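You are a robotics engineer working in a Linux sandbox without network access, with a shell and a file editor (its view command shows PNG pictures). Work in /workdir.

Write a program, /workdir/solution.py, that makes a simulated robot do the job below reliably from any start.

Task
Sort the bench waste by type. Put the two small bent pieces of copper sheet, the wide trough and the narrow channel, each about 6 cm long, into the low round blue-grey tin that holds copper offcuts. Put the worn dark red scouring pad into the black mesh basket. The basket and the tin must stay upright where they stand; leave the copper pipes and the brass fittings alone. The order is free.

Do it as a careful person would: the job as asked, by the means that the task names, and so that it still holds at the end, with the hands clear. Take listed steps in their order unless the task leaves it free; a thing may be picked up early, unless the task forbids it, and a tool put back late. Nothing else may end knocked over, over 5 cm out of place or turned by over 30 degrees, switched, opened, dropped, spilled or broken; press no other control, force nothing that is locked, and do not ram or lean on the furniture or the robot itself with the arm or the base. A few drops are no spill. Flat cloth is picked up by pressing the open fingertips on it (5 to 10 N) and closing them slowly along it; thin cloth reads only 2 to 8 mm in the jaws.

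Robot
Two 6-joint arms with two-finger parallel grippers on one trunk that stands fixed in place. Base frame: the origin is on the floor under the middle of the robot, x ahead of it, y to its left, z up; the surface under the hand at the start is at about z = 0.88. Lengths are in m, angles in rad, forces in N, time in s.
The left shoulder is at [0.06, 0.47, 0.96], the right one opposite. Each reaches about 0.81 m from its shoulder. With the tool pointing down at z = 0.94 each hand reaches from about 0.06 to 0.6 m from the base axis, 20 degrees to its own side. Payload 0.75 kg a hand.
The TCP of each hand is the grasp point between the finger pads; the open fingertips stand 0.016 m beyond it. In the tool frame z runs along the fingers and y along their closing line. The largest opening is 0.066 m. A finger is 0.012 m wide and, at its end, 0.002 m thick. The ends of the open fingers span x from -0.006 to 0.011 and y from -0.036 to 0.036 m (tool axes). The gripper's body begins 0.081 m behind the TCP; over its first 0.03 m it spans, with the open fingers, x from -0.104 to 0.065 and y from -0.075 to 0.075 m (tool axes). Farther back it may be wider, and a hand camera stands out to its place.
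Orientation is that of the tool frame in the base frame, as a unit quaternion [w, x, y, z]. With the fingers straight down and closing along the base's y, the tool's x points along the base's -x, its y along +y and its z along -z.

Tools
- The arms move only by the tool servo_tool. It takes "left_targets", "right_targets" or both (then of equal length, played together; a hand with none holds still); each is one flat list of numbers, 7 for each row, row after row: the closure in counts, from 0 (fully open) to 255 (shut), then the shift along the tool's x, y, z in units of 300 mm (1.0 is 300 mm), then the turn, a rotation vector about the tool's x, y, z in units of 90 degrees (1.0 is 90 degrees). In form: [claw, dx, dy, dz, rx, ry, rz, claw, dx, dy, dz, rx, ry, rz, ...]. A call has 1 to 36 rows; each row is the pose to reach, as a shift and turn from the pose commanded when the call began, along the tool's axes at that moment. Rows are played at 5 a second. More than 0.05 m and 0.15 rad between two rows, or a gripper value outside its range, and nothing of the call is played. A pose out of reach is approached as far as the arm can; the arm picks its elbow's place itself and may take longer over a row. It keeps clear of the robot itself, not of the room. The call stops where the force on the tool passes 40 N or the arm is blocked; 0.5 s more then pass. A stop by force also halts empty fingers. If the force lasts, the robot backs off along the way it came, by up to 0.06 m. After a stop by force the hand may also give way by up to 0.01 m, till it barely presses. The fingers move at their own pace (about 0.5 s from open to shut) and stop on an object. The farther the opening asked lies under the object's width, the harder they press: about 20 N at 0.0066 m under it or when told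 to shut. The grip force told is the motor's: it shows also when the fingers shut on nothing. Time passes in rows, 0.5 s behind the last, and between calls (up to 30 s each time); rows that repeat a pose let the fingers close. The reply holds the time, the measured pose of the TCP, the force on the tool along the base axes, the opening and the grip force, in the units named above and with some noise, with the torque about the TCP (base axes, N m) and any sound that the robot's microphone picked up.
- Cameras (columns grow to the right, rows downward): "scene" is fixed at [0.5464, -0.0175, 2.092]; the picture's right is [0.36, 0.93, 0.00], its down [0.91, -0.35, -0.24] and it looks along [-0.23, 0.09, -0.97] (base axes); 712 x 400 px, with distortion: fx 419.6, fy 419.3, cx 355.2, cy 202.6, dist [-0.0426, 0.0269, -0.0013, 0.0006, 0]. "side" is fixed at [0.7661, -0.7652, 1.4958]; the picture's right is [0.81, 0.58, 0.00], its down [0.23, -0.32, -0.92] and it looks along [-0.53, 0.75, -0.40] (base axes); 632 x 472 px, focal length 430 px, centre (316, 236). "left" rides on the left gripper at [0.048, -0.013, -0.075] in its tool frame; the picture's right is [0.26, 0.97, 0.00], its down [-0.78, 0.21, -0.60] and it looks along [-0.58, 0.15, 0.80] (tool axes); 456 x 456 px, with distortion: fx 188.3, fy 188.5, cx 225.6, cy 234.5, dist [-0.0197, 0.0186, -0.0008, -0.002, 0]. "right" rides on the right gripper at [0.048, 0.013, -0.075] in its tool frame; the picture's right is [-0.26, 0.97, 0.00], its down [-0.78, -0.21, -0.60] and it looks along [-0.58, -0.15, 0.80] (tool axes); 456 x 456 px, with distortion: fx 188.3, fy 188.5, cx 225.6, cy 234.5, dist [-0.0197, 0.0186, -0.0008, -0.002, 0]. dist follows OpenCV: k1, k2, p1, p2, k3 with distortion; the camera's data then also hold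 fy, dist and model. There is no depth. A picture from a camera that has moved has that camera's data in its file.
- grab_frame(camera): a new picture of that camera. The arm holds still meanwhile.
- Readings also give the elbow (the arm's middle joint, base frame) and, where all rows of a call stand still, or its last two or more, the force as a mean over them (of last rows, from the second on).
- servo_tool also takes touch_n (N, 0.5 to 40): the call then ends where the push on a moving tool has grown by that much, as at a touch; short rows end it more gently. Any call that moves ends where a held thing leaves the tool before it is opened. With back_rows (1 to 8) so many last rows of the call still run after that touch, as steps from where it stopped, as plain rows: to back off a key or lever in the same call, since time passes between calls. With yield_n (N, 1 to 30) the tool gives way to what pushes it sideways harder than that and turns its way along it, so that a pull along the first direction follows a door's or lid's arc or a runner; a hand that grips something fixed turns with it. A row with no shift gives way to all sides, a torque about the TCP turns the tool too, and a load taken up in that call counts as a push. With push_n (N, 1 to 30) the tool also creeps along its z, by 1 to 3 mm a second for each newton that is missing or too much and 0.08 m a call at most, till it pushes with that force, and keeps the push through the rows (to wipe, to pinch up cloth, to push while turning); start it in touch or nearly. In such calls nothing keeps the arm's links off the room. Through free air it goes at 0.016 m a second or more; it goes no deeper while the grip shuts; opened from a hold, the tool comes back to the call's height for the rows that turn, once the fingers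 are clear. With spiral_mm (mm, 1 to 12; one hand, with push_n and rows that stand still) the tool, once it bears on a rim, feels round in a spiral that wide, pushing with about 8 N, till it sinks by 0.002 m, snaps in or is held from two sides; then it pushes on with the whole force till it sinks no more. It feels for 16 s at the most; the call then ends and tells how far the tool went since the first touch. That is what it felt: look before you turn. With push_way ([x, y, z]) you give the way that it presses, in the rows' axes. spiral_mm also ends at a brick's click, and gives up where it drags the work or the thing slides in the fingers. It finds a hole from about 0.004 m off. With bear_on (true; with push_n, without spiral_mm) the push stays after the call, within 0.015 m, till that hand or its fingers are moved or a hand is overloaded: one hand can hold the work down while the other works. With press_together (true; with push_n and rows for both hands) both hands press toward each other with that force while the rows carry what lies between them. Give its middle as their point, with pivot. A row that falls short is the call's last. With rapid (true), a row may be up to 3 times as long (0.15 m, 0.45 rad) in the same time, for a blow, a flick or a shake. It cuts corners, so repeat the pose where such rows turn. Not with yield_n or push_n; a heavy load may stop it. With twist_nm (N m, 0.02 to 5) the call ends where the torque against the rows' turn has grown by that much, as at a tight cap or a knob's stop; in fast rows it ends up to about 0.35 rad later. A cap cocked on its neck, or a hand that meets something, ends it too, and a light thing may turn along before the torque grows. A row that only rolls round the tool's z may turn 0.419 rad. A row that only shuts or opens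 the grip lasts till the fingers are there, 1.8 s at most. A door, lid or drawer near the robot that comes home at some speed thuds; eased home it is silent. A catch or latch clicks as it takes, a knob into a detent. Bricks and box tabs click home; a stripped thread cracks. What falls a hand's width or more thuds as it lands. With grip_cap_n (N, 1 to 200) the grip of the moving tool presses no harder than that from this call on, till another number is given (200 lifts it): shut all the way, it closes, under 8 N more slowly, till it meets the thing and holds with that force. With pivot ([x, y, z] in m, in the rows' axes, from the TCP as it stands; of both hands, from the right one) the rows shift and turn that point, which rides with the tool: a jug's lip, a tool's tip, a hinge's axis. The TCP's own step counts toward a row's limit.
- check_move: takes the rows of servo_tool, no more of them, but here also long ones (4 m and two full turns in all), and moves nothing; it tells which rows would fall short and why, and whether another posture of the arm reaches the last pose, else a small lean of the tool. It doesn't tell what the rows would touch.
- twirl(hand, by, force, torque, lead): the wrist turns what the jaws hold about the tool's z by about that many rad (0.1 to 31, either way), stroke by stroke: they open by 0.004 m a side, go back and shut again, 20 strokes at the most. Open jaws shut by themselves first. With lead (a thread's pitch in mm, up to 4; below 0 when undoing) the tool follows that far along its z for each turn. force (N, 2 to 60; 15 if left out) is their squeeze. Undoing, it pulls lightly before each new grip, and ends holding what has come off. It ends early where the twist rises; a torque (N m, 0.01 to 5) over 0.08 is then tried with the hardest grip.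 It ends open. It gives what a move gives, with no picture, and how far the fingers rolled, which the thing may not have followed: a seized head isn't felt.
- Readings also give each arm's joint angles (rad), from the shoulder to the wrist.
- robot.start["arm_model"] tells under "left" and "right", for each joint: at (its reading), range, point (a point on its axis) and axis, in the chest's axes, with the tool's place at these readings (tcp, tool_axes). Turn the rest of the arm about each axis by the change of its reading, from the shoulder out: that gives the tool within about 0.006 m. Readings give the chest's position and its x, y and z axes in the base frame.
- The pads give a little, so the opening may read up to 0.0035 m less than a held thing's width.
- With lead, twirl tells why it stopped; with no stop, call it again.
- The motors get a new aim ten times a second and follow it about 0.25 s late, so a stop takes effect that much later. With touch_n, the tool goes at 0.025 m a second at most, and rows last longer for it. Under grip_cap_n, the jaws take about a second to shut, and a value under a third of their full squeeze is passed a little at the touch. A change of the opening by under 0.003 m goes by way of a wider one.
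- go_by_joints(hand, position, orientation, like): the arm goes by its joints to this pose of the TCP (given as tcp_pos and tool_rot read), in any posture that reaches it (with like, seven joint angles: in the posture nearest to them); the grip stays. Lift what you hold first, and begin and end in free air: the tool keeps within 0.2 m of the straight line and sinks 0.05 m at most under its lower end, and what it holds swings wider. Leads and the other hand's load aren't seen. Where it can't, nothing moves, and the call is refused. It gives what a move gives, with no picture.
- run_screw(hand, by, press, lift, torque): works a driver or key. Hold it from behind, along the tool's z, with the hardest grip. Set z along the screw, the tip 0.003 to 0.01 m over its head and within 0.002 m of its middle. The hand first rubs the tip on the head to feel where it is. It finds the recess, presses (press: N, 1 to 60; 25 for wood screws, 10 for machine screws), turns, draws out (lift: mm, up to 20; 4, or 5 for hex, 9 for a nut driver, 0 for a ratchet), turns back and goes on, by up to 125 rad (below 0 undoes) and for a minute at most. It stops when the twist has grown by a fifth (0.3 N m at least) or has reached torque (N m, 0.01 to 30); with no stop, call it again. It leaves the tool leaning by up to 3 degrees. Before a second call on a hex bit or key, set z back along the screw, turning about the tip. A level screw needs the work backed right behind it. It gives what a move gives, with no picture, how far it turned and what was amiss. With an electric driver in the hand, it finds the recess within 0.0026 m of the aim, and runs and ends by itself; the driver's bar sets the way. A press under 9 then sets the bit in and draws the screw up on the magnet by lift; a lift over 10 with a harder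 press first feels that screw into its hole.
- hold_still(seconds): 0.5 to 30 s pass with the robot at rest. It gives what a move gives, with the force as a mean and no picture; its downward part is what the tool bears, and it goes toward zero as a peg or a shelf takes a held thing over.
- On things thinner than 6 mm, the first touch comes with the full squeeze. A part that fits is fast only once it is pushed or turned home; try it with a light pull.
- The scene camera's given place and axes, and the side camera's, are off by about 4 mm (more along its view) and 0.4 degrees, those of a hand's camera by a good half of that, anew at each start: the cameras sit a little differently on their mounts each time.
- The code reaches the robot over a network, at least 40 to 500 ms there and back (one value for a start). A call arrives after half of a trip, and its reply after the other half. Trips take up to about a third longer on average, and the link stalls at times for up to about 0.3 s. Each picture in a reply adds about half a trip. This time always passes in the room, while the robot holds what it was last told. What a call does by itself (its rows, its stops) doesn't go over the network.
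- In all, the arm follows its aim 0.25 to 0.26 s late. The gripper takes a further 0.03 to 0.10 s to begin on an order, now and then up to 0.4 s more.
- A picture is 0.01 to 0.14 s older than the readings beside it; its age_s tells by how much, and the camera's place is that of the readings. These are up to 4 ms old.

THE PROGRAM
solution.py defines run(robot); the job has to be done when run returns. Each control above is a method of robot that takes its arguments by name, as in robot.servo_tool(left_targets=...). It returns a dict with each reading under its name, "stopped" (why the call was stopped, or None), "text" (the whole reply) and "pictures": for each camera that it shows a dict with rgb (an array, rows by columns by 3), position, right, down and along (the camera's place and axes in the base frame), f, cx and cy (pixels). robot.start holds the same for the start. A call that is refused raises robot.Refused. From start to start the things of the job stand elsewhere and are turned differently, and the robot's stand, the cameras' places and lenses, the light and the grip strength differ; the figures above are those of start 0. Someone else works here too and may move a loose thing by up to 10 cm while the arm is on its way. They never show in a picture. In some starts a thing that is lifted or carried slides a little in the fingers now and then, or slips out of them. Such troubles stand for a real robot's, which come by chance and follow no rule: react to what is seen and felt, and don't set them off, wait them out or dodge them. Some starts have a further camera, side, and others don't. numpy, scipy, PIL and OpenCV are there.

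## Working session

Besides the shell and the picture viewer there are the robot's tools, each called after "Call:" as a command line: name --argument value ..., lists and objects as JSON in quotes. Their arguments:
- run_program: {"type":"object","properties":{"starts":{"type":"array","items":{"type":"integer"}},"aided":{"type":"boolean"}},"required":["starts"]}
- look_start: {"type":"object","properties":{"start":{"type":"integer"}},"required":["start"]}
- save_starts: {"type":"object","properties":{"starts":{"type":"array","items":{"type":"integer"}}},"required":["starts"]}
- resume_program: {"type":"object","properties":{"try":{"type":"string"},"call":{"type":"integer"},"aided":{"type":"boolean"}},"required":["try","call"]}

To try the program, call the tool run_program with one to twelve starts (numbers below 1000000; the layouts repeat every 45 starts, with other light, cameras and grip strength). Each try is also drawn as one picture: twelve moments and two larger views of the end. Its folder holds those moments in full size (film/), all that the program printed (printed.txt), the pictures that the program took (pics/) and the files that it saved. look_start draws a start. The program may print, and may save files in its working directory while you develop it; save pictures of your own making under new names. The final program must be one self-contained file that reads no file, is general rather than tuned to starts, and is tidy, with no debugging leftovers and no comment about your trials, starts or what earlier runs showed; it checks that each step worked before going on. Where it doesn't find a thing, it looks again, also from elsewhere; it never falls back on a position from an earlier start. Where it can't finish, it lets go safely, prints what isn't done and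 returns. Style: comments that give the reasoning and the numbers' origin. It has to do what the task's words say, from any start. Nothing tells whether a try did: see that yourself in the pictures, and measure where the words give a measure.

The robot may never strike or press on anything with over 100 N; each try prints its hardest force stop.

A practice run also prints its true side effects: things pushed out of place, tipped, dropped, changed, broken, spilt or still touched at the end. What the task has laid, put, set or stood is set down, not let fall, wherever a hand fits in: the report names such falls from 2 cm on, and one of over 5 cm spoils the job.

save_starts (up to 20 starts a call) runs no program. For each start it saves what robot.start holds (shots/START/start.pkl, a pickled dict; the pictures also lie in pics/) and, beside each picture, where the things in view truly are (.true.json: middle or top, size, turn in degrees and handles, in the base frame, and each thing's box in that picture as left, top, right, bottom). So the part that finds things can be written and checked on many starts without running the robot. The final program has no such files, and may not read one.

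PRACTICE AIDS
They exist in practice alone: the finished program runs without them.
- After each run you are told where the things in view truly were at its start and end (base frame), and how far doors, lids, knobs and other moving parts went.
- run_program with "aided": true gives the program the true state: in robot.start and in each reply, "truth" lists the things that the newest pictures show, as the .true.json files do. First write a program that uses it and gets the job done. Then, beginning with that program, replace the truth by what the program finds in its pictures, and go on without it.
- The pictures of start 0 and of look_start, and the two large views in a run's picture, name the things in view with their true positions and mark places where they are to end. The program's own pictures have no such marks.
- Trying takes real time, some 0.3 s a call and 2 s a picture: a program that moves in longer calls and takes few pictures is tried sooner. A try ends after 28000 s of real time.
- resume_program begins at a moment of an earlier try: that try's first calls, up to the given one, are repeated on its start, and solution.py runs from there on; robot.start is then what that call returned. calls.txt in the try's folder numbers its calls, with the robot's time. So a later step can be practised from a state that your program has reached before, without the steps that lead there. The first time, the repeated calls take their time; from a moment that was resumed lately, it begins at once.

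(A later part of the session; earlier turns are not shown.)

```bash
cd /workdir; cat > dev/lg.sh <<'E'
#!/bin/sh
# lg.sh RUNDIR [from] [to]
awk -v a=${2:-0} -v b=${3:-9999} '$1+0>=a && $1+0<=b' /workdir/runs/$1/log.txt | sed 's/ tin \[[^]]*\]//; s/ basket \[[^]]*\]//; s/  */ /g' | cut -c1-190
E
chmod +x dev/lg.sh; dev/lg.sh 017_start0 75 215
```

```text
 82.0 l go [0.398 0.17 0.985] err [ 2. 1. -0.] dq [ 0. -1. 2. 7. -5. 10.] F [-15. 14. -7.] g 0.0022 
 83.4 l jaws [0.397 0.17 0.985] F [-4. 4. 1.] g 0.0251 0.0
 89.0 l go [0.394 0.169 1.3 ] err [-1. -1. -0.] dq [ 0. -0. 2. -9. 1. 0.] F [-12. 8. -19.] g 0.0251 
 93.1 l go [0.285 0.58 1.224] err [-0. 1. 1.] dq [ 14. 0. -3. -10. 0. 5.] F [ 9. 3. 12.] g 0.0301 
 93.1 == survey
 93.1 pic scene call 37 trough [0.504, -0.043, 0.884] channel [0.572, -0.168, 0.884] pad [0.392, 0.202, 0.89]
 93.1 find_basket [[0.412 0.163 0.88 ], 0.514] 
 93.1 find_tin [[ 0.365 -0.273 0.88 ], 0.917] 
 93.1 pads [] 
 93.1 pieces [channel(0.5675 -0.1675 a0 s0.75), trough(0.5000 -0.0425 a110 s0.69)] 1.1s
 93.1 plan_grip Touch(right c0.02 tilt22 hd0 d0.539 gap0.041 q[ 0.61 0.68 1.14 -0.26 1.02 0.72]) 
 93.1 == carry channel(0.5675 -0.1675 a0 s0.75) Touch(right c0.02 tilt22 hd0 d0.539 gap0.041 q[ 0.61 0.68 1.14 -0.26 1.02 0.72])
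100.7 r go [ 0.574 -0.162 0.967] err [ 2. 3. -1.] dq [ 4. 12. -14. -2. 0. 5.] F [-16. -12. -2.] g 0.045 
100.7 pic right call 39 trough [0.504, -0.043, 0.884] channel [0.572, -0.168, 0.884] pad [0.392, 0.202, 0.89]
100.7 pieces [channel(0.5690 -0.1735 a0 s0.93), channel(0.6095 -0.2635 a85 s0.50)] 1.2s
100.7 plan_grip Touch(right c0.02 tilt22 hd0 d0.537 gap0.041 q[ 0.6 0.67 1.16 -0.25 1.01 0.71]) 
103.7 r go [ 0.572 -0.173 0.916] err [-0. -1. -1.] dq [-3. 2. 3. 3. 2. -2.] F [0. 0. 3.] g 0.045 
103.7 pic right call 41 trough [0.504, -0.043, 0.884] channel [0.572, -0.168, 0.884] pad [0.392, 0.202, 0.89]
103.7 pieces [channel(0.5720 -0.1735 a0 s0.95), channel(0.6050 -0.2755 a55 s0.60)] 
103.7 plan_grip Touch(right c0.02 tilt22 hd0 d0.539 gap0.041 q[ 0.6 0.68 1.14 -0.25 1.02 0.7 ]) 
106.5 r go [ 0.575 -0.172 0.898] err [1. 0. 3.] dq [-1. -1. -8. 1. 5. -2.] F [-17. -11. -0.] g 0.0407 
113.7 r land [ 0.575 -0.173 0.881] low 0.870 898.3 895.9 891.5 887.5 882.4 880.7 880.6 880.6 F [-5. -2. 5.]
116.0 r jaws [ 0.575 -0.173 0.881] F [-6. -4. 3.] g 0.0152 19.6
118.0 r go [ 0.579 -0.171 0.968] err [ 0. -1. 1.] dq [-2. -6. 7. 0. -5. 4.] F [10. 7. -3.] g 0.0152 
118.0 == put_in_tin
120.4 r go [ 0.383 -0.281 0.966] err [-2. -3. -4.] dq [-6. 2. 11. 0. -2. -7.] F [13. 9. 0.] g 0.0152 
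120.4 pic right call 53 trough [0.504, -0.043, 0.884] channel [0.382, -0.282, 0.968] pad [0.392, 0.202, 0.89]
120.4 find_tin [[ 0.385 -0.273 0.88 ], 0.539] 
120.4 piece_in_hand [0.720, [ 0.384 -0.282 0.968]] 
123.1 r go [ 0.385 -0.269 0.925] err [1. 2. 3.] dq [ 4. -1. -10. 0. 4. 4.] F [ 1. -0. 9.] g 0.0155 
127.2 r land [ 0.383 -0.271 0.907] low 0.907 924.9 920.0 917.2 913.5 907.5 F [1. 1. 5.]
128.9 r jaws [ 0.382 -0.271 0.905] F [-5. -4. 2.] g 0.028 0.0
131.1 r go [ 0.384 -0.27 0.975] err [ 1. 1. -0.] dq [-1. 8. -9. 2. 6. -2.] F [ 1. 2. -8.] g 0.028 
134.8 r go [ 0.284 -0.578 1.224] err [-1. 1. 1.] dq [-2. -6. 2. 5. 2. -2.] F [ 4. -0. -4.] g 0.0307 
134.8 == survey
134.8 pic scene call 62 trough [0.504, -0.043, 0.884] channel [0.376, -0.262, 0.893] pad [0.392, 0.202, 0.89]
134.8 find_basket [[0.412 0.163 0.88 ], 0.514] 
134.8 find_tin [[ 0.37 -0.273 0.88 ], 0.923] 
134.8 pads [] 
134.8 pieces [trough(0.5000 -0.0425 a110 s0.69), trough(0.2500 0.4275 a120 s0.45)] 1.1s
134.8 plan_grip Touch(right c0.09 tilt44 hd-260 d0.550 gap0.056 q[ 0.54 0.8 1.06 0.81 1.11 -1.51]) 
134.8 == carry trough(0.5000 -0.0425 a110 s0.69) Touch(right c0.09 tilt44 hd-260 d0.550 gap0.056 q[ 0.54 0.8 1.06 0.81 1.11 -1.51])
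144.2 r go [ 0.505 -0.041 0.966] err [ 1. -1. -2.] dq [ 1. 3. -3. -8. -2. 2.] F [-18. -11. -1.] g 0.0555 
144.2 pic right call 65 trough [0.504, -0.043, 0.884] channel [0.376, -0.262, 0.893] pad [0.392, 0.202, 0.89]
144.2 pieces [trough(0.5120 -0.0335 a110 s0.89), channel(0.4925 -0.0020 a150 s0.17)] 
144.2 plan_grip Touch(right c0.16 tilt44 hd90 d0.542 gap0.059 q[ 0.57 0.77 1.12 0.8 0.95 -1.38]) 
147.1 r go [ 0.513 -0.033 0.917] err [-2. -2. -1.] dq [-3. -4. 14. 7. -2. -4.] F [3. 1. 6.] g 0.0595 
147.1 pic right call 67 trough [0.504, -0.043, 0.884] channel [0.376, -0.262, 0.893] pad [0.392, 0.202, 0.89]
147.1 pieces [channel(0.5180 -0.0335 a100 s0.72), channel(0.4970 -0.0080 a170 s0.39)] 
147.1 plan_grip Touch(right c0.09 tilt44 hd90 d0.547 gap0.043 q[ 0.56 0.79 1.08 0.79 0.97 -1.37]) 
149.7 r go [ 0.518 -0.03 0.9 ] err [-1. 2. 3.] dq [ 3. -1. -8. 0. 7. 2.] F [-19. -11. 0.] g 0.0434 
152.8 r land [ 0.519 -0.03 0.896] low 0.872 899.8 896.0 895.9 895.7 F [-20. -12. 0.]
155.1 r jaws [ 0.521 -0.031 0.896] F [9. 5. 2.] g 0.0 15.9
155.1 STOP call 72 stopped in row 5 (right hand): the held thing left the tool; the commanded pose is now the measured one
156.3 r jaws [ 0.521 -0.031 0.896] F [8. 3. 1.] g 0.0 15.2
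158.3 r go [ 0.523 -0.03 0.997] err [-1. -1. 16.] dq [ 0. -27. 2. -1. 2. -2.] F [22. 14. 1.] g 0.0 
158.3 pic right call 75 trough [0.5, -0.035, 0.884] channel [0.376, -0.262, 0.893] pad [0.392, 0.202, 0.89]
158.3 piece_in_hand [-0.092, [ 0.504 -0.025 0.997]] 
158.3 pic right call 76 trough [0.5, -0.035, 0.884] channel [0.376, -0.262, 0.893] pad [0.392, 0.202, 0.89]
158.3 piece_in_hand [-0.103, [ 0.504 -0.025 0.997]] 
158.3 PRINT Trying again: the grip missed the channel.
166.5 r go [ 0.285 -0.578 1.218] err [-1. 1. -4.] dq [ 1. -6. 16. 2. -2. 5.] F [ 7. -3. 10.] g 0.0298 
166.5 == survey
166.5 pic scene call 79 trough [0.5, -0.035, 0.884] channel [0.376, -0.262, 0.893] pad [0.392, 0.202, 0.89]
166.5 find_basket [[0.412 0.163 0.88 ], 0.516] 
166.5 find_tin [[ 0.37 -0.273 0.88 ], 0.922] 
166.5 pads [] 
166.5 pieces [trough(0.4950 -0.0350 a80 s0.73), trough(0.2500 0.4275 a120 s0.45)] 
166.5 plan_grip Touch(right c0.03 tilt30 hd80 d0.544 gap0.053 q[ 0.67 0.72 1.11 0.42 0.95 -0.91]) 
166.5 == carry trough(0.4950 -0.0350 a80 s0.73) Touch(right c0.03 tilt30 hd80 d0.544 gap0.053 q[ 0.67 0.72 1.11 0.42 0.95 -0.91])
174.8 r go [ 0.502 -0.033 0.965] err [ 3. -1. -4.] dq [-3. 9. -4. -6. -2. -2.] F [-16. -13. -3.] g 0.0532 
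174.8 pic right call 82 trough [0.5, -0.035, 0.884] channel [0.376, -0.262, 0.893] pad [0.392, 0.202, 0.89]
174.8 pieces [trough(0.5055 -0.0335 a80 s0.97), channel(0.4875 -0.0110 a0 s0.17)] 1.1s
174.8 plan_grip Touch(right c0.05 tilt30 hd80 d0.553 gap0.053 q[ 0.66 0.75 1.04 0.41 0.98 -0.9 ]) 
177.7 r go [ 0.506 -0.031 0.918] err [-2. 0. -0.] dq [ 2. -1. 1. 0. 5. 3.] F [-18. -14. -3.] g 0.0532 
177.7 pic right call 84 trough [0.5, -0.035, 0.884] channel [0.376, -0.262, 0.893] pad [0.392, 0.202, 0.89]
177.7 pieces [trough(0.5055 -0.0335 a80 s0.93), channel(0.5235 -0.0560 a0 s0.17)] 1.1s
177.7 plan_grip Touch(right c0.05 tilt30 hd80 d0.553 gap0.053 q[ 0.66 0.75 1.04 0.41 0.98 -0.9 ]) 
180.7 r go [ 0.509 -0.032 0.898] err [2. 1. 2.] dq [-1. 2. -6. 2. -2. -0.] F [-18. -14. -2.] g 0.0532 
186.0 r land [ 0.509 -0.032 0.889] low 0.871 897.8 895.5 891.9 889.6 889.5 889.5 F [ 3. 0. 10.]
188.4 r jaws [ 0.506 -0.031 0.889] F [-9. -5. 4.] g 0.0258 19.7
189.9 STOP call 92 stopped in row 4 (right hand): the held thing left the tool; the commanded pose is now the measured one
189.9 r go [ 0.51 -0.03 0.911] err [ -0. -2. -64.] dq [ 0. 102. 0. -11. -2. 0.] F [-10. -6. 1.] g 0.0 
189.9 pic right call 93 trough [0.509, -0.037, 0.884] channel [0.376, -0.262, 0.893] pad [0.392, 0.202, 0.89]
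189.9 piece_in_hand [-0.048, [ 0.506 -0.049 0.913]] 
189.9 PRINT Trying again: stopped in row 4 (right hand): the held thing left the tool; the commanded pose is now the measured one.
192.1 r go [ 0.51 -0.03 0.969] err [-1. -0. 4.] dq [-1. -7. 0. 6. 6. -2.] F [13. 10. -1.] g 0.0 
198.8 r go [ 0.285 -0.581 1.216] err [-1. -2. -7.] dq [-26. 0. 20. 21. -5. -17.] F [ 7. -3. 9.] g 0.0299 
198.8 == survey
198.8 pic scene call 97 trough [0.509, -0.037, 0.884] channel [0.376, -0.262, 0.893] pad [0.392, 0.202, 0.89]
198.8 find_basket [[0.412 0.163 0.88 ], 0.513] 
198.8 find_tin [[ 0.37 -0.273 0.88 ], 0.923] 
198.8 pads [] 
198.8 pieces [trough(0.5050 -0.0375 a70 s0.72), trough(0.2500 0.4275 a120 s0.45)] 
198.8 plan_grip Touch(right c0.03 tilt30 hd70 d0.539 gap0.053 q[ 0.68 0.7 1.14 0.34 0.87 -0.7 ]) 
198.8 == carry trough(0.5050 -0.0375 a70 s0.72) Touch(right c0.03 tilt30 hd70 d0.539 gap0.053 q[ 0.68 0.7 1.14 0.34 0.87 -0.7 ])
207.1 r go [ 0.513 -0.035 0.968] err [ 4. -1. -1.] dq [ -2. 9. -14. -14. 1. 1.] F [-15. -12. -2.] g 0.0528 
207.1 pic right call 100 trough [0.509, -0.037, 0.884] channel [0.376, -0.262, 0.893] pad [0.392, 0.202, 0.89]
207.1 pieces [trough(0.5140 -0.0390 a75 s0.96), channel(0.4975 -0.0165 a0 s0.17)] 
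207.1 plan_grip Touch(right c0.05 tilt30 hd65 d0.541 gap0.056 q[ 0.69 0.7 1.13 0.29 0.85 -0.59]) 
209.6 r go [ 0.517 -0.036 0.92 ] err [0. 1. 2.] dq [ -0. 1. -11. -1. 9. -3.] F [-0. -2. 4.] g 0.0563 
209.6 pic right call 102 trough [0.509, -0.037, 0.884] channel [0.376, -0.262, 0.893] pad [0.392, 0.202, 0.89]
209.6 pieces [trough(0.5155 -0.0390 a75 s0.94), channel(0.4990 -0.0165 a0 s0.17)] 
209.6 plan_grip Touch(right c0.05 tilt30 hd65 d0.542 gap0.056 q[ 0.68 0.71 1.12 0.29 0.85 -0.59]) 
212.4 r go [ 0.516 -0.037 0.895] err [-1. 1. -1.] dq [ 4. -2. 9. -3. -11. 7.] F [2. 1. 6.] g 0.0563 
```

View /workdir/runs/017_start4/film.png

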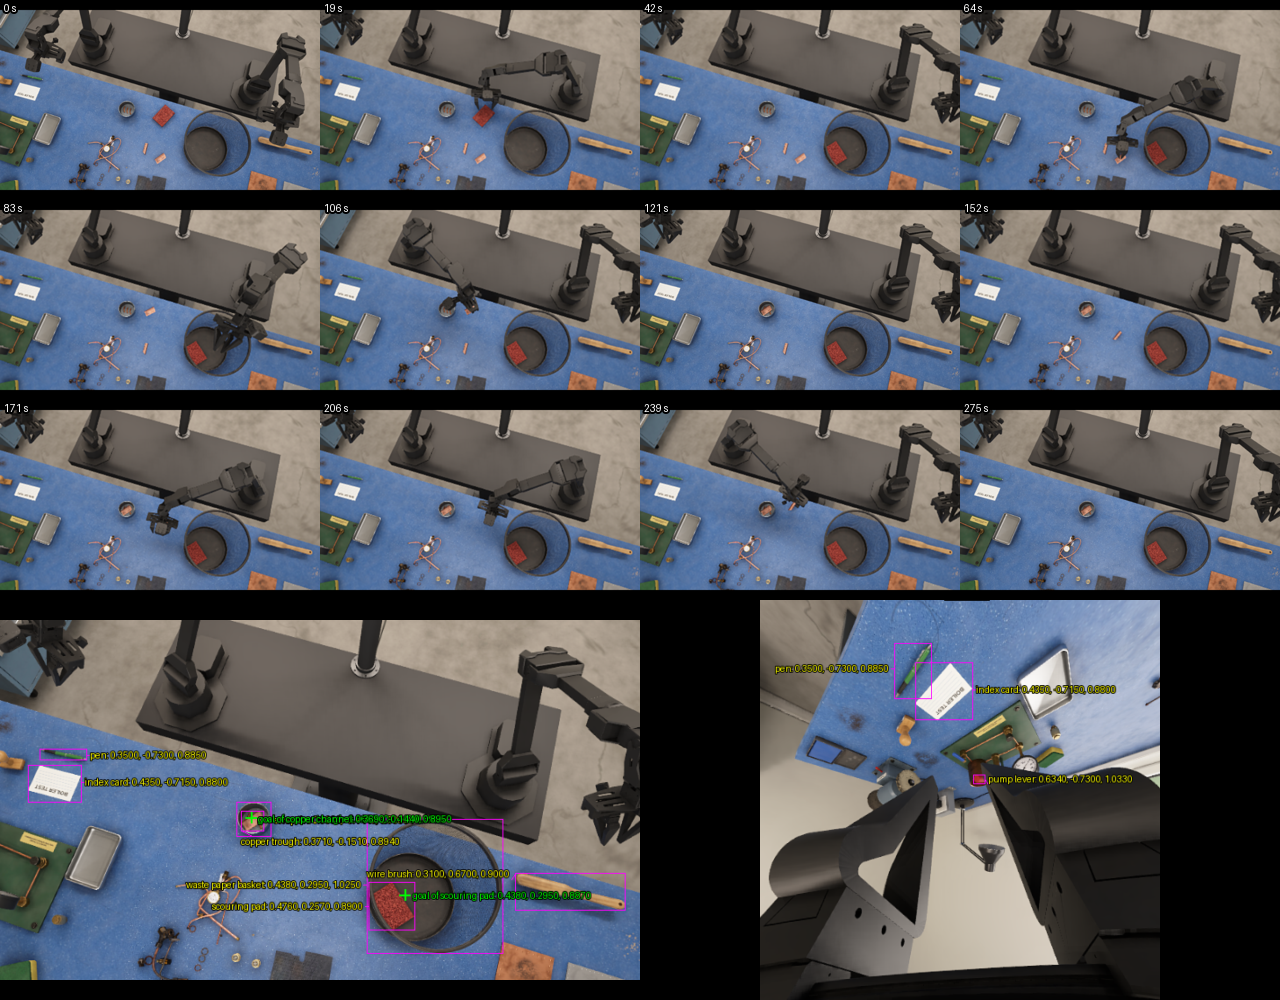

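```bash
cd /workdir; dev/lg.sh 017_start4 0 45 | grep -v find_; echo ...; dev/lg.sh 017_start4 45 275 | grep -v -e find_ -e 'pads \[\]' | sed 's/ pad \[[^]]*\]//; s/ dq \[[^]]*\]//; s/ q\[[^]]*\]//' | cut -c1-150
```

```text
 3.1 l go [0.284 0.578 1.225] err [-2. -1. 2.] dq [ 9. -9. 2. -10. -2. 3.] F [ 7. 1. 11.] g 0.066 
 6.0 r go [ 0.283 -0.579 1.225] err [-3. 0. 2.] dq [-16. -7. -1. 14. 3. -16.] F [ 7. -1. 13.] g 0.066 
 6.0 == survey
 6.0 pic scene call 3 trough [0.551, 0.095, 0.884] channel [0.528, 0.009, 0.884] pad [0.338, 0.047, 0.886]
 6.0 pads [pad(0.3400 0.0550 a155 s0.85)] 
 6.0 pieces [trough(0.5525 0.1050 a140 s0.92), channel(0.5300 0.0175 a10 s0.82)] 
 6.0 plan_grip Touch(left c0.00 tilt45 hd20 d0.486 gap0.066 q[-1.36 0.58 1.48 0.81 1.33 -2.02]) 
 6.0 == carry pad(0.3400 0.0550 a155 s0.85) Touch(left c0.00 tilt45 hd20 d0.486 gap0.066 q[-1.36 0.58 1.48 0.81 1.33 -2.02])
 6.0 route [[ 0.336 -0.629 1.646 -0.232 1.612 -0.155], [-1.359 -0.364 1.428 0.721 1.41 -2.152], [-1.359 0.403 1.475 0.806 1.327 -2.016]]
 15.8 l go [0.297 0.045 0.962] err [-6. -2. -4.] dq [-15. 2. 10. 0. -4. 4.] F [ 0. -4. 6.] g 0.066 
 15.8 pic left call 6 trough [0.551, 0.095, 0.884] channel [0.528, 0.009, 0.884] pad [0.338, 0.047, 0.886]
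 15.8 pads [pad(0.3520 0.0640 a156 s0.82)] 
 15.8 near_corner pad(0.3511 0.0624 a156 s0.82) 
 15.8 plan_grip Touch(left c0.00 tilt45 hd21 d0.483 gap0.066 q[-1.33 0.57 1.49 0.81 1.31 -2.01]) 
 17.0 l go [0.317 0.058 0.92 ] err [3. 2. 2.] dq [ 8. -6. 2. -2. -2. 4.] F [-0. -4. 5.] g 0.066 
 17.0 pic left call 8 trough [0.551, 0.095, 0.884] channel [0.528, 0.009, 0.884] pad [0.338, 0.047, 0.886]
 17.0 near_corner pad(0.3513 0.0603 a156 s0.82) 
 17.0 plan_grip Touch(left c0.00 tilt45 hd21 d0.485 gap0.066 q[-1.33 0.58 1.48 0.81 1.31 -2.01]) 
 18.5 l go [0.315 0.055 0.897] err [ 2. -1. -0.] dq [ 2. 7. -9. 2. 4. 1.] F [-2. 10. 3.] g 0.066 
 21.9 l land [0.315 0.056 0.889] low 0.872 896.6 892.0 889.4 889.0 889.0 F [-3. 6. 6.]
 21.9 plan_descent arr(20, 6) 
 27.0 l jaws [0.316 0.054 0.888] F [-2. -1. 6.] g 0.0077 22.1
 28.8 l go [0.315 0.05 0.994] err [-1. 0. 0.] dq [ 0. -3. 0. -7. 0. 0.] F [ 0. -1. -7.] g 0.0015 
 28.8 == put_in_basket
 28.8 route [[-1.073 -0.203 1.143 0.24 1.42 -1.72 ], [-0.423 -0.359 1.02 -0.18 1.029 -0.431], [-0.39 -0.107 0.994 -0. 1.47 0. ]]
 38.5 l go [0.435 0.317 1.31 ] err [-4. 3. 10.] dq [ -1. -6. -24. 10. 14. -3.] F [ 1. -2. 6.] g 0.001 
 39.4 l go [0.441 0.314 1.291] err [ 2. -0. -9.] dq [ 3. -6. 36. -2. -14. 5.] F [ 1. -2. 9.] g 0.001 
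 39.4 PRINT Trying again: the pad has slipped out.
 42.2 TEXT heard: thud
 42.2 l go [0.285 0.577 1.224] err [-1. -2. 1.] dq [-8. -2. -5. 2. 7. -7.] F [6. 1. 9.] g 0.0298 
 42.2 == survey
 42.2 pic scene call 20 trough [0.551, 0.095, 0.884] channel [0.528, 0.009, 0.884] pad [0.476, 0.257, 0.89]
 42.2 pads [] 
 42.2 pieces [trough(0.5525 0.1050 a140 s0.92), channel(0.5300 0.0175 a10 s0.83)] 1.2s
 42.2 plan_grip Touch(none) 
 42.2 plan_slide Touch(left c0.45 tilt50 hd13 d0.527 gap0.003 q[-0.88 0.74 1.23 0.98 0.98 -1.61] by [-0.2 -0.125]) 1.2s
 42.2 == slide trough(0.5525 0.1050 a140 s0.92) Touch(left c0.45 tilt50 hd13 d0.527 gap0.003 q[-0.88 0.74 1.23 0.98 0.98 -1.61] by [-0.2 -0.125])
 42.2 route [[ 0.005 -0.424 1.393 -0.402 1.799 0.193], [-1.049 0.201 1.038 0.542 0.984 -2.061], [-0.88 0.601 1.227 0.979 0.977 -1.613]]
...
 55.3 l go [0.56 0.1 0.965] err [ 4. -1. -4.] F [ 1. -3. 4.] g 0.0454 
 55.3 pic left call 23 trough [0.551, 0.095, 0.884] channel [0.528, 0.009, 0.884]
 55.3 pieces [channel(0.5570 0.1095 a150 s0.89), trough(0.5570 0.0915 a55 s0.30)] 
 55.3 plan_slide Touch(left c0.45 tilt50 hd14 d0.528 gap0.003 by [-0.225 -0.125]) 
 58.2 l go [0.559 0.111 0.919] err [-1. 4. -1.] F [ 2. -3. 5.] g 0.0454 
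 58.2 pic left call 25 trough [0.551, 0.095, 0.884] channel [0.528, 0.009, 0.884]
 58.2 pieces [channel(0.5600 0.1080 a140 s0.85), channel(0.5450 0.0345 a150 s0.33)] 
 58.2 plan_slide Touch(left c0.45 tilt50 hd14 d0.531 gap0.003 by [-0.225 -0.125]) 1.1s
 61.7 l go [0.564 0.107 0.9 ] err [ 3. -0. 2.] F [-14. 16. -0.] g 0.0038 
 64.3 l land [0.564 0.107 0.893] low 0.873 899.7 894.9 893.8 893.0 F [-12. 11. 0.]
 75.2 l go [ 0.349 -0.015 0.89 ] err [11. 4. -2.] F [-2. 20. 7.] g 0.0033 press
 77.1 l go [ 0.342 -0.023 0.97 ] err [-8. -3. -2.] F [ 2. -10. -4.] g 0.0037 
 77.1 route [[-0.851 0.038 1.167 0.464 0.431 -1.273], [ 0.095 -0.454 1.542 0.097 1.772 -0.331], [ 0.45 -0.6 1.6 0. 1.55 0. ]]
 86.7 l go [0.285 0.577 1.23 ] err [-1. -2. 7.] F [ 6. 1. 11.] g 0.0298 
 86.7 == survey
 86.7 pic scene call 35 trough [0.336, -0.031, 0.884] channel [0.528, 0.009, 0.884]
 86.7 pieces [trough(0.3400 -0.0225 a140 s0.88), channel(0.5300 0.0175 a10 s0.83)] 
 86.7 plan_grip Touch(right c0.00 tilt0 hd-40 d0.545 gap0.053) 
 86.7 == carry trough(0.3400 -0.0225 a140 s0.88) Touch(right c0.00 tilt0 hd-40 d0.545 gap0.053)
 94.8 r go [ 0.349 -0.018 0.964] err [ 6. -0. -2.] F [ -8. -14. -2.] g 0.0533 
 94.8 pic right call 38 trough [0.336, -0.031, 0.884] channel [0.528, 0.009, 0.884]
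 94.8 pieces [trough(0.3325 -0.0285 a135 s0.95), channel(0.2350 -0.0795 a80 s0.49)] 
 94.8 plan_grip Touch(right c0.00 tilt0 hd-45 d0.536 gap0.053) 
 97.1 r go [ 0.333 -0.025 0.913] err [-1. -0. -2.] F [3. 3. 6.] g 0.0533 
 97.1 pic right call 40 trough [0.336, -0.031, 0.884] channel [0.528, 0.009, 0.884]
 97.1 pieces [trough(0.3325 -0.0300 a135 s0.92), channel(0.2425 -0.0390 a95 s0.53)] 
 97.1 plan_grip Touch(right c0.00 tilt0 hd-45 d0.535 gap0.053) 
 99.4 r go [ 0.332 -0.029 0.89 ] err [-1. -1. -3.] F [ -9. -15. -2.] g 0.0533 
102.8 r land [ 0.331 -0.03 0.881] low 0.868 890.4 887.2 881.2 880.7 880.7 F [ -6. -12. -1.]
104.7 r jaws [ 0.331 -0.029 0.881] F [-4. -5. 4.] g 0.0259 22.8
106.3 r go [ 0.334 -0.024 0.973] err [-0. -0. 6.] F [13. 20. 3.] g 0.0006 
106.3 pic right call 48 trough [0.348, -0.018, 0.975] channel [0.528, 0.009, 0.884]
106.3 piece_in_hand [0.320, [ 0.346 -0.019 0.977]] 
106.3 == put_in_tin
108.2 r go [ 0.371 -0.151 0.971] err [-2. 2. 1.] F [14. 15. 2.] g 0.0006 
108.2 pic right call 50 trough [0.386, -0.147, 0.97] channel [0.528, 0.009, 0.884]
108.2 piece_in_hand [0.367, [ 0.379 -0.14 0.973]] 
110.5 r go [ 0.36 -0.154 0.909] err [ 1. -1. -3.] F [3. 2. 6.] g 0.0006 
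113.0 r land [ 0.359 -0.153 0.898] low 0.896 908.6 903.8 899.7 897.7 F [-2. -2. 7.]
114.5 r jaws [ 0.358 -0.155 0.893] F [-4. -4. 1.] g 0.0122 0.0
116.5 r go [ 0.358 -0.154 0.964] err [1. 1. 2.] F [ 1. 0. -10.] g 0.0122 
121.0 r go [ 0.288 -0.58 1.223] err [ 3. -1. -0.] F [ 7. -2. 10.] g 0.0305 
121.0 == survey
121.0 pic scene call 58 trough [0.371, -0.151, 0.894] channel [0.528, 0.009, 0.884]
121.0 pieces [channel(0.5300 0.0175 a10 s0.83), channel(0.6250 -0.1875 a20 s0.48)] 
121.0 plan_grip Touch(right c0.10 tilt44 hd20 d0.554 gap0.043) 
121.0 == carry channel(0.5300 0.0175 a10 s0.83) Touch(right c0.10 tilt44 hd20 d0.554 gap0.043)
130.5 r go [0.538 0.018 0.964] err [ 6. -3. -6.] F [-15. -18. -2.] g 0.0455 
130.5 pic right call 61 trough [0.371, -0.151, 0.894] channel [0.528, 0.009, 0.884]
130.5 pieces [channel(0.5360 0.0040 a5 s0.75), trough(0.5255 -0.0125 a70 s0.26)] 
130.5 plan_grip Touch(right c0.11 tilt44 hd15 d0.554 gap0.043) 
132.7 r go [0.537 0.004 0.917] err [-1. -2. -2.] F [3. 3. 5.] g 0.0455 
132.7 pic right call 63 trough [0.371, -0.151, 0.894] channel [0.528, 0.009, 0.884]
132.7 pieces [channel(0.5270 -0.0005 a5 s0.86), channel(0.6170 -0.0845 a105 s0.29)] 
132.7 plan_grip Touch(right c0.09 tilt44 hd15 d0.545 gap0.043) 
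134.9 r go [0.527 0. 0.896] err [-1. -0. -1.] F [3. 4. 5.] g 0.0435 
139.2 r land [ 0.525 -0. 0.881] low 0.872 896.2 886.2 884.6 880.6 880.6 880.6 F [-10. -15. 1.]
141.7 r jaws [0.525 0. 0.881] F [-0. -0. 4.] g 0.0149 23.0
143.5 r go [0.527 0.005 0.97 ] err [-0. 1. 4.] F [14. 20. 0.] g 0.0149 
143.5 == put_in_tin
144.7 STOP call 72 stopped in row 3 (right hand): the held thing left the tool; the commanded pose is now the measured one
144.7 r go [ 0.525 -0.007 0.973] err [141. 139. 3.] F [-13. -17. -1.] g 0.0006 
144.7 pic right call 73 trough [0.371, -0.151, 0.894] channel [0.447, 0.048, 0.884]
144.7 piece_in_hand [-0.247, [ 0.543 -0.011 0.976]] 
144.7 PRINT Trying again: stopped in row 3 (right hand): the held thing left the tool; the commanded pose is now the measured one.
152.4 r go [ 0.284 -0.58 1.216] err [-2. -1. -7.] F [ 7. -1. 10.] g 0.0297 
152.4 == survey
152.4 pic scene call 76 trough [0.371, -0.151, 0.894] channel [0.447, 0.048, 0.884]
152.4 pieces [channel(0.4500 0.0550 a160 s0.85), channel(0.6250 -0.1875 a20 s0.48)] 1.5s
152.4 plan_grip Touch(right c0.38 tilt44 hd10 d0.562 gap0.050) 
152.4 plan_slide Touch(left c0.30 tilt33 hd3 d0.514 gap0.003 by [-0.1 -0.075]) 1.8s
152.4 == slide channel(0.4500 0.0550 a160 s0.85) Touch(left c0.30 tilt33 hd3 d0.514 gap0.003 by [-0.1 -0.075])
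152.4 route [[ 0.156 -0.506 1.347 0.842 0.94 -0.42 ], [-0.819 0.229 1.092 -0.081 0.354 -0.609], [-0.993 0.466 1.311 0.599 0.992 -1.328]]
167.6 l go [0.458 0.053 0.966] err [ 5. 3. -2.] F [ 4. -1. 5.] g 0.0448 
167.6 pic left call 79 trough [0.371, -0.151, 0.894] channel [0.447, 0.048, 0.884]
167.6 pieces [channel(0.4500 0.0625 a160 s0.79), channel(0.4590 0.0760 a100 s0.22)] 
167.6 plan_slide Touch(left c0.30 tilt33 hd4 d0.509 gap0.003 by [-0.1 -0.075]) 1.1s
170.9 l go [0.454 0.059 0.917] err [ 2. -1. -1.] F [ 3. -3. 5.] g 0.0448 
170.9 pic left call 81 trough [0.371, -0.151, 0.894] channel [0.383, 0.07, 0.884]
170.9 pieces [channel(0.3915 0.0805 a150 s0.49), trough(0.3975 0.0955 a90 s0.24)] 1.0s
170.9 PRINT Trying again: no channel where it was seen.
173.8 l go [0.454 0.059 0.967] err [-1. 1. 2.] F [ 6. -10. -3.] g 0.0448 
173.8 route [[-0.98 0.12 1.236 0.051 0.668 -1.109], [-0.098 -0.286 1.306 0.263 1.621 -0.072], [ 0.45 -0.6 1.6 0. 1.55 0. ]]
182.0 l go [0.279 0.579 1.223] err [-7. 0. 0.] F [ 6. 1. 12.] g 0.0301 
182.0 == survey
182.0 pic scene call 85 trough [0.371, -0.151, 0.894] channel [0.353, 0.08, 0.884]
182.0 pieces [channel(0.3550 0.0875 a150 s0.86), channel(0.6250 -0.1875 a20 s0.48)] 1.0s
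182.0 plan_grip Touch(right c0.48 tilt50 hd-240 d0.565 gap0.050) 
182.0 plan_slide Touch(left c0.28 tilt20 hd-2 d0.458 gap0.003 by [-0.025 -0.1 ]) 1.4s
182.0 == slide channel(0.3550 0.0875 a150 s0.86) Touch(left c0.28 tilt20 hd-2 d0.458 gap0.003 by [-0.025 -0.1 ])
182.0 route [[ 0.531 -0.554 1.573 -0.257 1.339 0.655], [-0.965 -0.093 1.537 -0.796 0.782 -0.424], [-1.038 0.215 1.623 0.358 0.963 -1.179]]
195.2 l go [0.362 0.082 0.967] err [ 4. 0. -0.] F [ 2. -1. 4.] g 0.0447 
195.2 pic left call 88 trough [0.371, -0.151, 0.894] channel [0.353, 0.08, 0.884]
195.2 pieces [channel(0.3550 0.0950 a155 s0.81), channel(0.3670 0.1070 a90 s0.23)] 1.1s
195.2 plan_slide Touch(left c0.28 tilt20 hd-2 d0.452 gap0.003 by [-0.05 -0.1 ]) 1.5s
199.0 l go [0.359 0.091 0.916] err [ 2. -0. -1.] F [ 1. -2. 6.] g 0.0447 
199.0 pic left call 90 trough [0.371, -0.151, 0.894] channel [0.353, 0.08, 0.884]
199.0 pieces [channel(0.3550 0.0935 a155 s0.80), channel(0.3670 0.1055 a90 s0.24)] 
199.0 plan_slide Touch(left c0.28 tilt20 hd-2 d0.454 gap0.003 by [-0.05 -0.1 ]) 2.6s
204.1 l go [0.357 0.091 0.896] err [ 1. -1. 1.] F [-8. 14. -2.] g 0.0039 
210.4 l land [0.356 0.09 0.883] low 0.870 896.3 893.0 888.6 885.3 883.4 882.5 882.5 F [-4. 7. 2.]
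215.9 l go [ 0.31 -0.01 0.883] err [ 6. -1. 1.] F [-4. 19. 6.] g 0.0039 press
217.7 l go [ 0.306 -0.019 0.967] err [-7. -3. -2.] F [ 2. -8. -4.] g 0.0039 
217.7 route [[-0.829 0.011 1.253 -0.008 0.581 -0.957], [-0.068 -0.418 1.447 -0.259 1.28 -0.667], [ 0.45 -0.6 1.6 0. 1.55 0. ]]
226.3 l go [0.283 0.578 1.222] err [-2. -1. -1.] F [7. 3. 9.] g 0.0299 
226.3 == survey
226.3 pic scene call 102 trough [0.371, -0.151, 0.894] channel [0.304, -0.026, 0.884]
226.3 pieces [channel(0.3075 -0.0175 a170 s0.83), channel(0.6250 -0.1875 a20 s0.48)] 1.4s
226.3 plan_grip Touch(right c0.00 tilt0 hd-190 d0.533 gap0.041) 
226.3 == carry channel(0.3075 -0.0175 a170 s0.83) Touch(right c0.00 tilt0 hd-190 d0.533 gap0.041)
236.7 r go [ 0.315 -0.013 0.966] err [ 4. -1. 0.] F [-10. -18. -5.] g 0.0445 
236.7 pic right call 105 trough [0.371, -0.151, 0.894] channel [0.304, -0.026, 0.884]
236.7 pieces [channel(0.2985 -0.0265 a160 s0.90), channel(0.3255 -0.1360 a0 s0.30)] 1.2s
236.7 plan_grip Touch(right c0.00 tilt0 hd-200 d0.521 gap0.041) 
239.4 r go [ 0.297 -0.024 0.914] err [-3. -1. -1.] F [2. 3. 6.] g 0.0445 
239.4 pic right call 107 trough [0.371, -0.151, 0.894] channel [0.304, -0.026, 0.884]
239.4 pieces [channel(0.3015 -0.0295 a165 s0.85), channel(0.3000 -0.0130 a45 s0.23)] 1.1s
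239.4 plan_grip Touch(right c0.00 tilt0 hd-195 d0.520 gap0.041) 
241.9 r go [ 0.305 -0.027 0.892] err [ 3. 0. -2.] F [-10. -18. -3.] g 0.0407 
246.1 r land [ 0.305 -0.028 0.88 ] low 0.868 891.5 888.7 884.7 880.2 880.1 880.2 F [-11. -19. 0.]
247.7 r jaws [ 0.305 -0.028 0.88 ] F [ -6. -12. 1.] g 0.0154 23.0
249.3 r go [ 0.309 -0.023 0.966] err [ 2. -1. 0.] F [ 2. 3. -6.] g 0.0154 
249.3 == put_in_tin
251.4 r go [ 0.354 -0.136 0.97 ] err [-2. 1. -0.] F [13. 16. 2.] g 0.0154 
251.4 pic right call 117 trough [0.371, -0.151, 0.894] channel [0.355, -0.135, 0.973]
253.4 r go [ 0.215 -0.17 0.968] err [ 3. 2. -2.] F [ 7. 14. 3.] g 0.0154 
253.4 pic right call 119 trough [0.371, -0.151, 0.894] channel [0.218, -0.167, 0.972]
255.5 r go [ 0.343 -0.145 0.972] err [-0. -2. 2.] F [-12. -12. -6.] g 0.0154 
255.5 pic right call 121 trough [0.371, -0.151, 0.894] channel [0.345, -0.143, 0.976]
255.5 piece_in_hand [0.574, [ 0.354 -0.156 0.974]] 
260.1 r go [ 0.195 -0.186 0.911] err [-1. 2. 0.] F [1. 2. 7.] g 0.0154 
263.5 r land [ 0.194 -0.188 0.896] low 0.896 911.1 905.4 901.2 899.3 896.2 F [2. 0. 5.]
265.1 r jaws [ 0.193 -0.189 0.896] F [3. 2. 5.] g 0.027 0.1
265.1 TEXT heard: thud
267.2 r go [ 0.192 -0.189 0.965] err [-1. -0. -0.] F [-1. -0. -8.] g 0.027 
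274.4 r go [ 0.284 -0.579 1.223] err [-1. -0. 1.] F [ 3. 1. -9.] g 0.0305 
274.4 == survey
274.4 pic scene call 131 trough [0.371, -0.151, 0.894] channel [0.205, -0.147, 0.004]
274.4 pieces [channel(0.6250 -0.1875 a20 s0.49), trough(0.3075 0.5825 a70 s0.47)] 
274.4 PRINT All sorted.
274.4 real 416 cpu 44
```

```bash
cd /workdir; cat > dev/lg.sh <<'E'
#!/bin/sh
# lg.sh RUNDIR [from] [to]
awk -v a=${2:-0} -v b=${3:-9999} '$1+0>=a && $1+0<=b' /workdir/runs/$1/log.txt | grep -v -e route -e 'pads \[\]' -e find_basket -e '== survey' | sed 's/ tin \[[^]]*\]//; s/ basket \[[^]]*\]//; s/ dq \[[^]]*\]//; s/ q\[[^]]*\]//; s/; the commanded.*//; s/  */ /g' | cut -c1-150
E
dev/lg.sh 017_start5 55 330 | grep -e land -e jaws -e STOP -e carry -e in_hand -e PRINT -e 'pic scene' | sed 's/ pad \[[^]]*\]//'; echo; dev/lg.sh 017_start6 0 330 | grep -e land -e jaws -e STOP -e carry -e in_hand -e PRINT -e 'pic scene' -e slide| sed 's/ pad \[[^]]*\]//'; grep -o '^ *[0-9.]* *pic [a-z]* .*basket \[[^]]*\]' runs/017_start6/log.txt | sed 's/call.*basket//' | head -12
```

```text
 57.2 l jaws [0.345 0.274 0.979] F [-7. 4. -0.] g 0.0252 0.4
 65.4 pic scene call 24 trough [0.584, -0.094, 0.884] channel [0.52, -0.12, 0.884]
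 74.7 == carry trough(0.5925 -0.0950 a60 s0.85) Touch(right c0.05 tilt37 hd60 d0.547 gap0.053)
 91.5 r land [ 0.583 -0.101 0.885] low 0.872 897.2 892.0 888.0 885.1 885.0 884.9 F [-6. -5. 6.]
 93.8 r jaws [ 0.582 -0.098 0.885] F [6. 3. 8.] g 0.0258 32.8
 95.2 STOP call 40 stopped in row 4 (right hand): the held thing left the tool
 95.2 piece_in_hand [-0.036, [ 0.57 -0.114 0.906]] 
 95.2 PRINT Trying again: stopped in row 4 (right hand): the held thing left the tool
102.4 pic scene call 44 trough [0.578, -0.088, 0.884] channel [0.52, -0.12, 0.884]
102.4 == carry channel(0.5300 -0.1200 a110 s0.82) Touch(right c0.07 tilt37 hd-260 d0.550 gap0.043)
120.6 r land [ 0.519 -0.114 0.887] low 0.872 896.6 893.9 887.1 887.0 887.0 F [-23. -11. -1.]
123.3 r jaws [ 0.52 -0.114 0.887] F [5. 1. 5.] g 0.0149 33.1
128.9 piece_in_hand [0.351, [ 0.367 -0.322 0.976]] 
135.1 r land [ 0.368 -0.335 0.907] low 0.907 924.9 920.8 915.2 911.6 906.5 F [-5. -2. 2.]
137.2 r jaws [ 0.368 -0.335 0.906] F [2. 0. 0.] g 0.0269 0.1
143.4 pic scene call 67 trough [0.578, -0.088, 0.884] channel [0.358, -0.337, 0.888]
143.4 == carry trough(0.5875 -0.0875 a60 s0.82) Touch(right c0.05 tilt37 hd60 d0.546 gap0.053)
160.7 r land [ 0.577 -0.094 0.884] low 0.872 896.2 889.3 887.9 884.1 884.1 884.0 F [-7. -4. 4.]
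162.7 r jaws [ 0.575 -0.092 0.884] F [-13. -7. 4.] g 0.026 32.7
164.1 STOP call 79 stopped in row 4 (right hand): the held thing left the tool
164.1 piece_in_hand [-0.097, [ 0.562 -0.105 0.906]] 
164.1 PRINT Trying again: stopped in row 4 (right hand): the held thing left the tool
171.2 pic scene call 83 trough [0.572, -0.083, 0.884] channel [0.358, -0.337, 0.888]
171.2 == carry trough(0.5800 -0.0825 a60 s0.83) Touch(right c0.05 tilt37 hd60 d0.542 gap0.053)
187.6 r land [ 0.572 -0.092 0.884] low 0.872 894.1 891.1 884.5 884.4 884.3 F [6. 3. 6.]
189.6 r jaws [ 0.572 -0.092 0.884] F [-2. -0. 4.] g 0.026 32.7
190.9 STOP call 94 stopped in row 4 (right hand): the held thing left the tool
190.9 piece_in_hand [-0.086, [ 0.559 -0.105 0.907]] 
190.9 PRINT Trying again: stopped in row 4 (right hand): the held thing left the tool
198.3 pic scene call 98 trough [0.569, -0.079, 0.884] channel [0.358, -0.337, 0.888]
198.3 == carry trough(0.5775 -0.0800 a60 s0.84) Touch(right c0.05 tilt37 hd60 d0.542 gap0.053)
216.5 r land [ 0.568 -0.085 0.884] low 0.872 898.1 893.2 889.5 884.1 884.1 883.8 F [-4. -2. 4.]
218.4 r jaws [ 0.567 -0.084 0.884] F [-1. -1. 4.] g 0.0259 32.2
219.8 STOP call 110 stopped in row 4 (right hand): the held thing left the tool
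219.8 piece_in_hand [-0.136, [ 0.554 -0.097 0.907]] 
219.8 PRINT Trying again: stopped in row 4 (right hand): the held thing left the tool
227.0 pic scene call 114 trough [0.562, -0.074, 0.884] channel [0.358, -0.337, 0.888]
227.0 == carry trough(0.5700 -0.0750 a60 s0.86) Touch(right c0.05 tilt37 hd60 d0.538 gap0.053)
244.0 r land [ 0.559 -0.082 0.884] low 0.872 899.0 894.1 890.3 884.1 884.1 883.9 F [-2. -2. 6.]
245.9 r jaws [ 0.559 -0.081 0.884] F [-13. -7. 3.] g 0.0261 33.3
247.2 STOP call 126 stopped in row 3 (right hand): the held thing left the tool
247.2 piece_in_hand [0.307, [ 0.547 -0.083 0.897]] 
253.7 r jaws [ 0.56 -0.081 0.888] F [-2. -2. -0.] g 0.0531 0.0
253.7 PRINT Trying again: stopped in row 3 (right hand): the held thing left the tool
261.0 pic scene call 133 trough [0.552, -0.068, 0.884] channel [0.358, -0.337, 0.888]
261.0 == carry trough(0.5600 -0.0675 a60 s0.84) Touch(right c0.05 tilt37 hd60 d0.534 gap0.053)
277.9 r land [ 0.549 -0.073 0.884] low 0.872 896.0 891.7 885.5 883.8 883.7 883.6 F [-3. -3. 5.]
280.0 r jaws [ 0.548 -0.072 0.884] F [-2. -1. 5.] g 0.0259 32.4
281.4 STOP call 145 stopped in row 4 (right hand): the held thing left the tool
281.4 piece_in_hand [-0.247, [ 0.535 -0.085 0.908]] 
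281.4 PRINT Trying again: stopped in row 4 (right hand): the held thing left the tool
288.6 pic scene call 149 trough [0.543, -0.061, 0.884] channel [0.358, -0.337, 0.888]
288.6 == carry trough(0.5525 -0.0625 a60 s0.82) Touch(right c0.05 tilt30 hd60 d0.553 gap0.053)
305.8 r land [ 0.538 -0.069 0.882] low 0.871 897.5 891.3 888.4 882.6 882.6 882.5 F [-12. -11. 4.]
307.5 r jaws [ 0.537 -0.068 0.882] F [-7. -5. 3.] g 0.0258 32.3
313.4 piece_in_hand [0.727, [ 0.39 -0.311 0.974]] 
319.7 r land [ 0.363 -0.337 0.91 ] low 0.911 926.2 921.9 917.7 913.0 910.4 F [-1. -0. 7.]
322.2 r jaws [ 0.363 -0.337 0.91 ] F [2. 2. 2.] g 0.038 0.0
328.3 pic scene call 175 trough [0.371, -0.332, 0.895] channel [0.358, -0.337, 0.888]
328.3 PRINT All sorted.

 6.0 pic scene call 3 trough [0.494, -0.111, 0.884] channel [0.552, -0.231, 0.884]
 6.0 == carry pad(0.2775 -0.1675 a165 s0.82) Touch(left c0.00 tilt45 hd-60 d0.501 gap0.066)
 31.8 l land [ 0.251 -0.135 0.886] low 0.872 894.5 890.5 886.6 886.0 886.0 F [-2. 7. 4.]
 35.5 l jaws [ 0.252 -0.135 0.885] F [-0. 2. 4.] g 0.0081 12.1
 37.8 PRINT Trying again: the grip missed the pad.
 46.5 pic scene call 18 trough [0.494, -0.111, 0.884] channel [0.552, -0.231, 0.884]
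 46.5 == carry pad(0.2650 -0.1875 a75 s0.84) Touch(left c0.00 tilt45 hd-60 d0.511 gap0.066)
 69.0 l land [ 0.259 -0.143 0.886] low 0.872 895.3 889.9 886.0 885.8 885.8 F [0. 0. 5.]
 72.6 l jaws [ 0.26 -0.143 0.885] F [ 1. -5. 5.] g 0.0078 15.3
 97.7 l jaws [0.331 0.222 0.976] F [-6. 5. -2.] g 0.0254 0.0
107.1 pic scene call 38 trough [0.494, -0.111, 0.884] channel [0.552, -0.231, 0.884]
107.1 == carry channel(0.5525 -0.2350 a140 s0.86) Touch(right c0.01 tilt12 hd-40 d0.546 gap0.041)
128.3 r land [ 0.553 -0.234 0.881] low 0.869 899.4 896.2 893.2 887.8 885.8 880.7 880.5 880.6 F [-15. -7. 1.]
131.0 r jaws [ 0.553 -0.235 0.88 ] F [-15. -9. 1.] g 0.0151 21.4
136.4 piece_in_hand [0.730, [ 0.286 -0.429 0.969]] 
142.9 r land [ 0.27 -0.428 0.902] low 0.901 915.6 911.3 907.0 902.2 F [-2. 0. 4.]
144.6 r jaws [ 0.27 -0.428 0.902] F [ 1. -1. 4.] g 0.0264 0.0
149.8 pic scene call 62 trough [0.494, -0.111, 0.884] channel [0.272, -0.424, 0.894]
149.8 == carry trough(0.4925 -0.1150 a130 s0.85) Touch(right c0.11 tilt30 hd-40 d0.561 gap0.056)
171.3 r land [ 0.49 -0.118 0.881] low 0.870 897.9 892.7 890.2 887.5 883.1 881.5 881.5 881.4 F [-5. -6. 5.]
173.6 r jaws [ 0.49 -0.118 0.881] F [-11. -12. 2.] g 0.0262 20.3
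175.1 STOP call 76 stopped in row 3 (right hand): the held thing left the tool
175.1 piece_in_hand [0.067, [ 0.486 -0.121 0.893]] 
175.1 PRINT Trying again: stopped in row 3 (right hand): the held thing left the tool
183.1 pic scene call 80 trough [0.492, -0.121, 0.884] channel [0.272, -0.424, 0.894]
183.1 == carry trough(0.4900 -0.1250 a150 s0.87) Touch(right c0.02 tilt22 hd-30 d0.542 gap0.053)
205.7 r land [ 0.488 -0.129 0.881] low 0.870 901.5 896.8 894.8 888.5 885.0 881.2 881.1 881.1 F [-1. 0. 7.]
212.7 r jaws [ 0.488 -0.13 0.881] F [-0. 0. 5.] g 0.0264 19.6
214.3 STOP call 94 stopped in row 4 (right hand): the held thing left the tool
214.3 piece_in_hand [0.072, [ 0.477 -0.127 0.907]] 
214.3 PRINT Trying again: stopped in row 4 (right hand): the held thing left the tool
222.4 pic scene call 98 trough [0.489, -0.129, 0.884] channel [0.272, -0.424, 0.894]
222.4 == carry trough(0.4875 -0.1350 a160 s0.87) Touch(right c0.01 tilt12 hd-20 d0.539 gap0.053)
244.4 r land [ 0.486 -0.134 0.881] low 0.869 896.1 896.0 888.6 887.0 883.3 880.6 880.6 880.6 F [-15. -13. 1.]
246.6 r jaws [ 0.486 -0.134 0.88 ] F [-5. -5. 5.] g 0.0263 19.7
249.9 STOP call 113 stopped in row 1 (right hand): the held thing left the tool
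249.9 piece_in_hand [-0.270, [ 0.503 -0.147 0.98 ]] 
249.9 PRINT Trying again: stopped in row 1 (right hand): the held thing left the tool
256.0 pic scene call 116 trough [0.538, -0.116, 0.884] channel [0.272, -0.424, 0.894]
256.0 == carry trough(0.5400 -0.1200 a70 s0.87) Touch(right c0.02 tilt22 hd70 d0.545 gap0.053)
274.5 r land [ 0.533 -0.125 0.881] low 0.870 892.8 886.8 885.5 881.3 881.2 881.2 F [-13. -8. 1.]
281.3 r jaws [ 0.533 -0.123 0.883] F [1. 0. 8.] g 0.0037 20.9
283.5 piece_in_hand [0.252, [ 0.546 -0.138 0.971]] 
287.3 piece_in_hand [0.336, [ 0.273 -0.437 0.978]] 
293.5 r land [ 0.277 -0.416 0.912] low 0.899 914.5 912.9 912.6 912.5 F [-2. -1. 13.]
295.4 r jaws [ 0.276 -0.417 0.91 ] F [-2. 1. 5.] g 0.013 0.0
301.4 pic scene call 139 trough [0.288, -0.42, 0.914] channel [0.274, -0.423, 0.893]
301.4 PRINT All sorted.
  6.0   pic scene  [0.448, 0.175, 1.025]
 23.4   pic left  [0.357, 0.187, 1.025]
 25.3   pic left  [0.357, 0.187, 1.025]
 46.5   pic scene  [0.357, 0.187, 1.025]
 60.4   pic left  [0.357, 0.187, 1.025]
 62.4   pic left  [0.357, 0.187, 1.025]
107.1   pic scene  [0.357, 0.187, 1.025]
114.4   pic right  [0.357, 0.187, 1.025]
117.5   pic right  [0.357, 0.187, 1.025]
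136.4   pic right  [0.357, 0.187, 1.025]
149.8   pic scene  [0.357, 0.187, 1.025]
157.7   pic right  [0.357, 0.187, 1.025]
```

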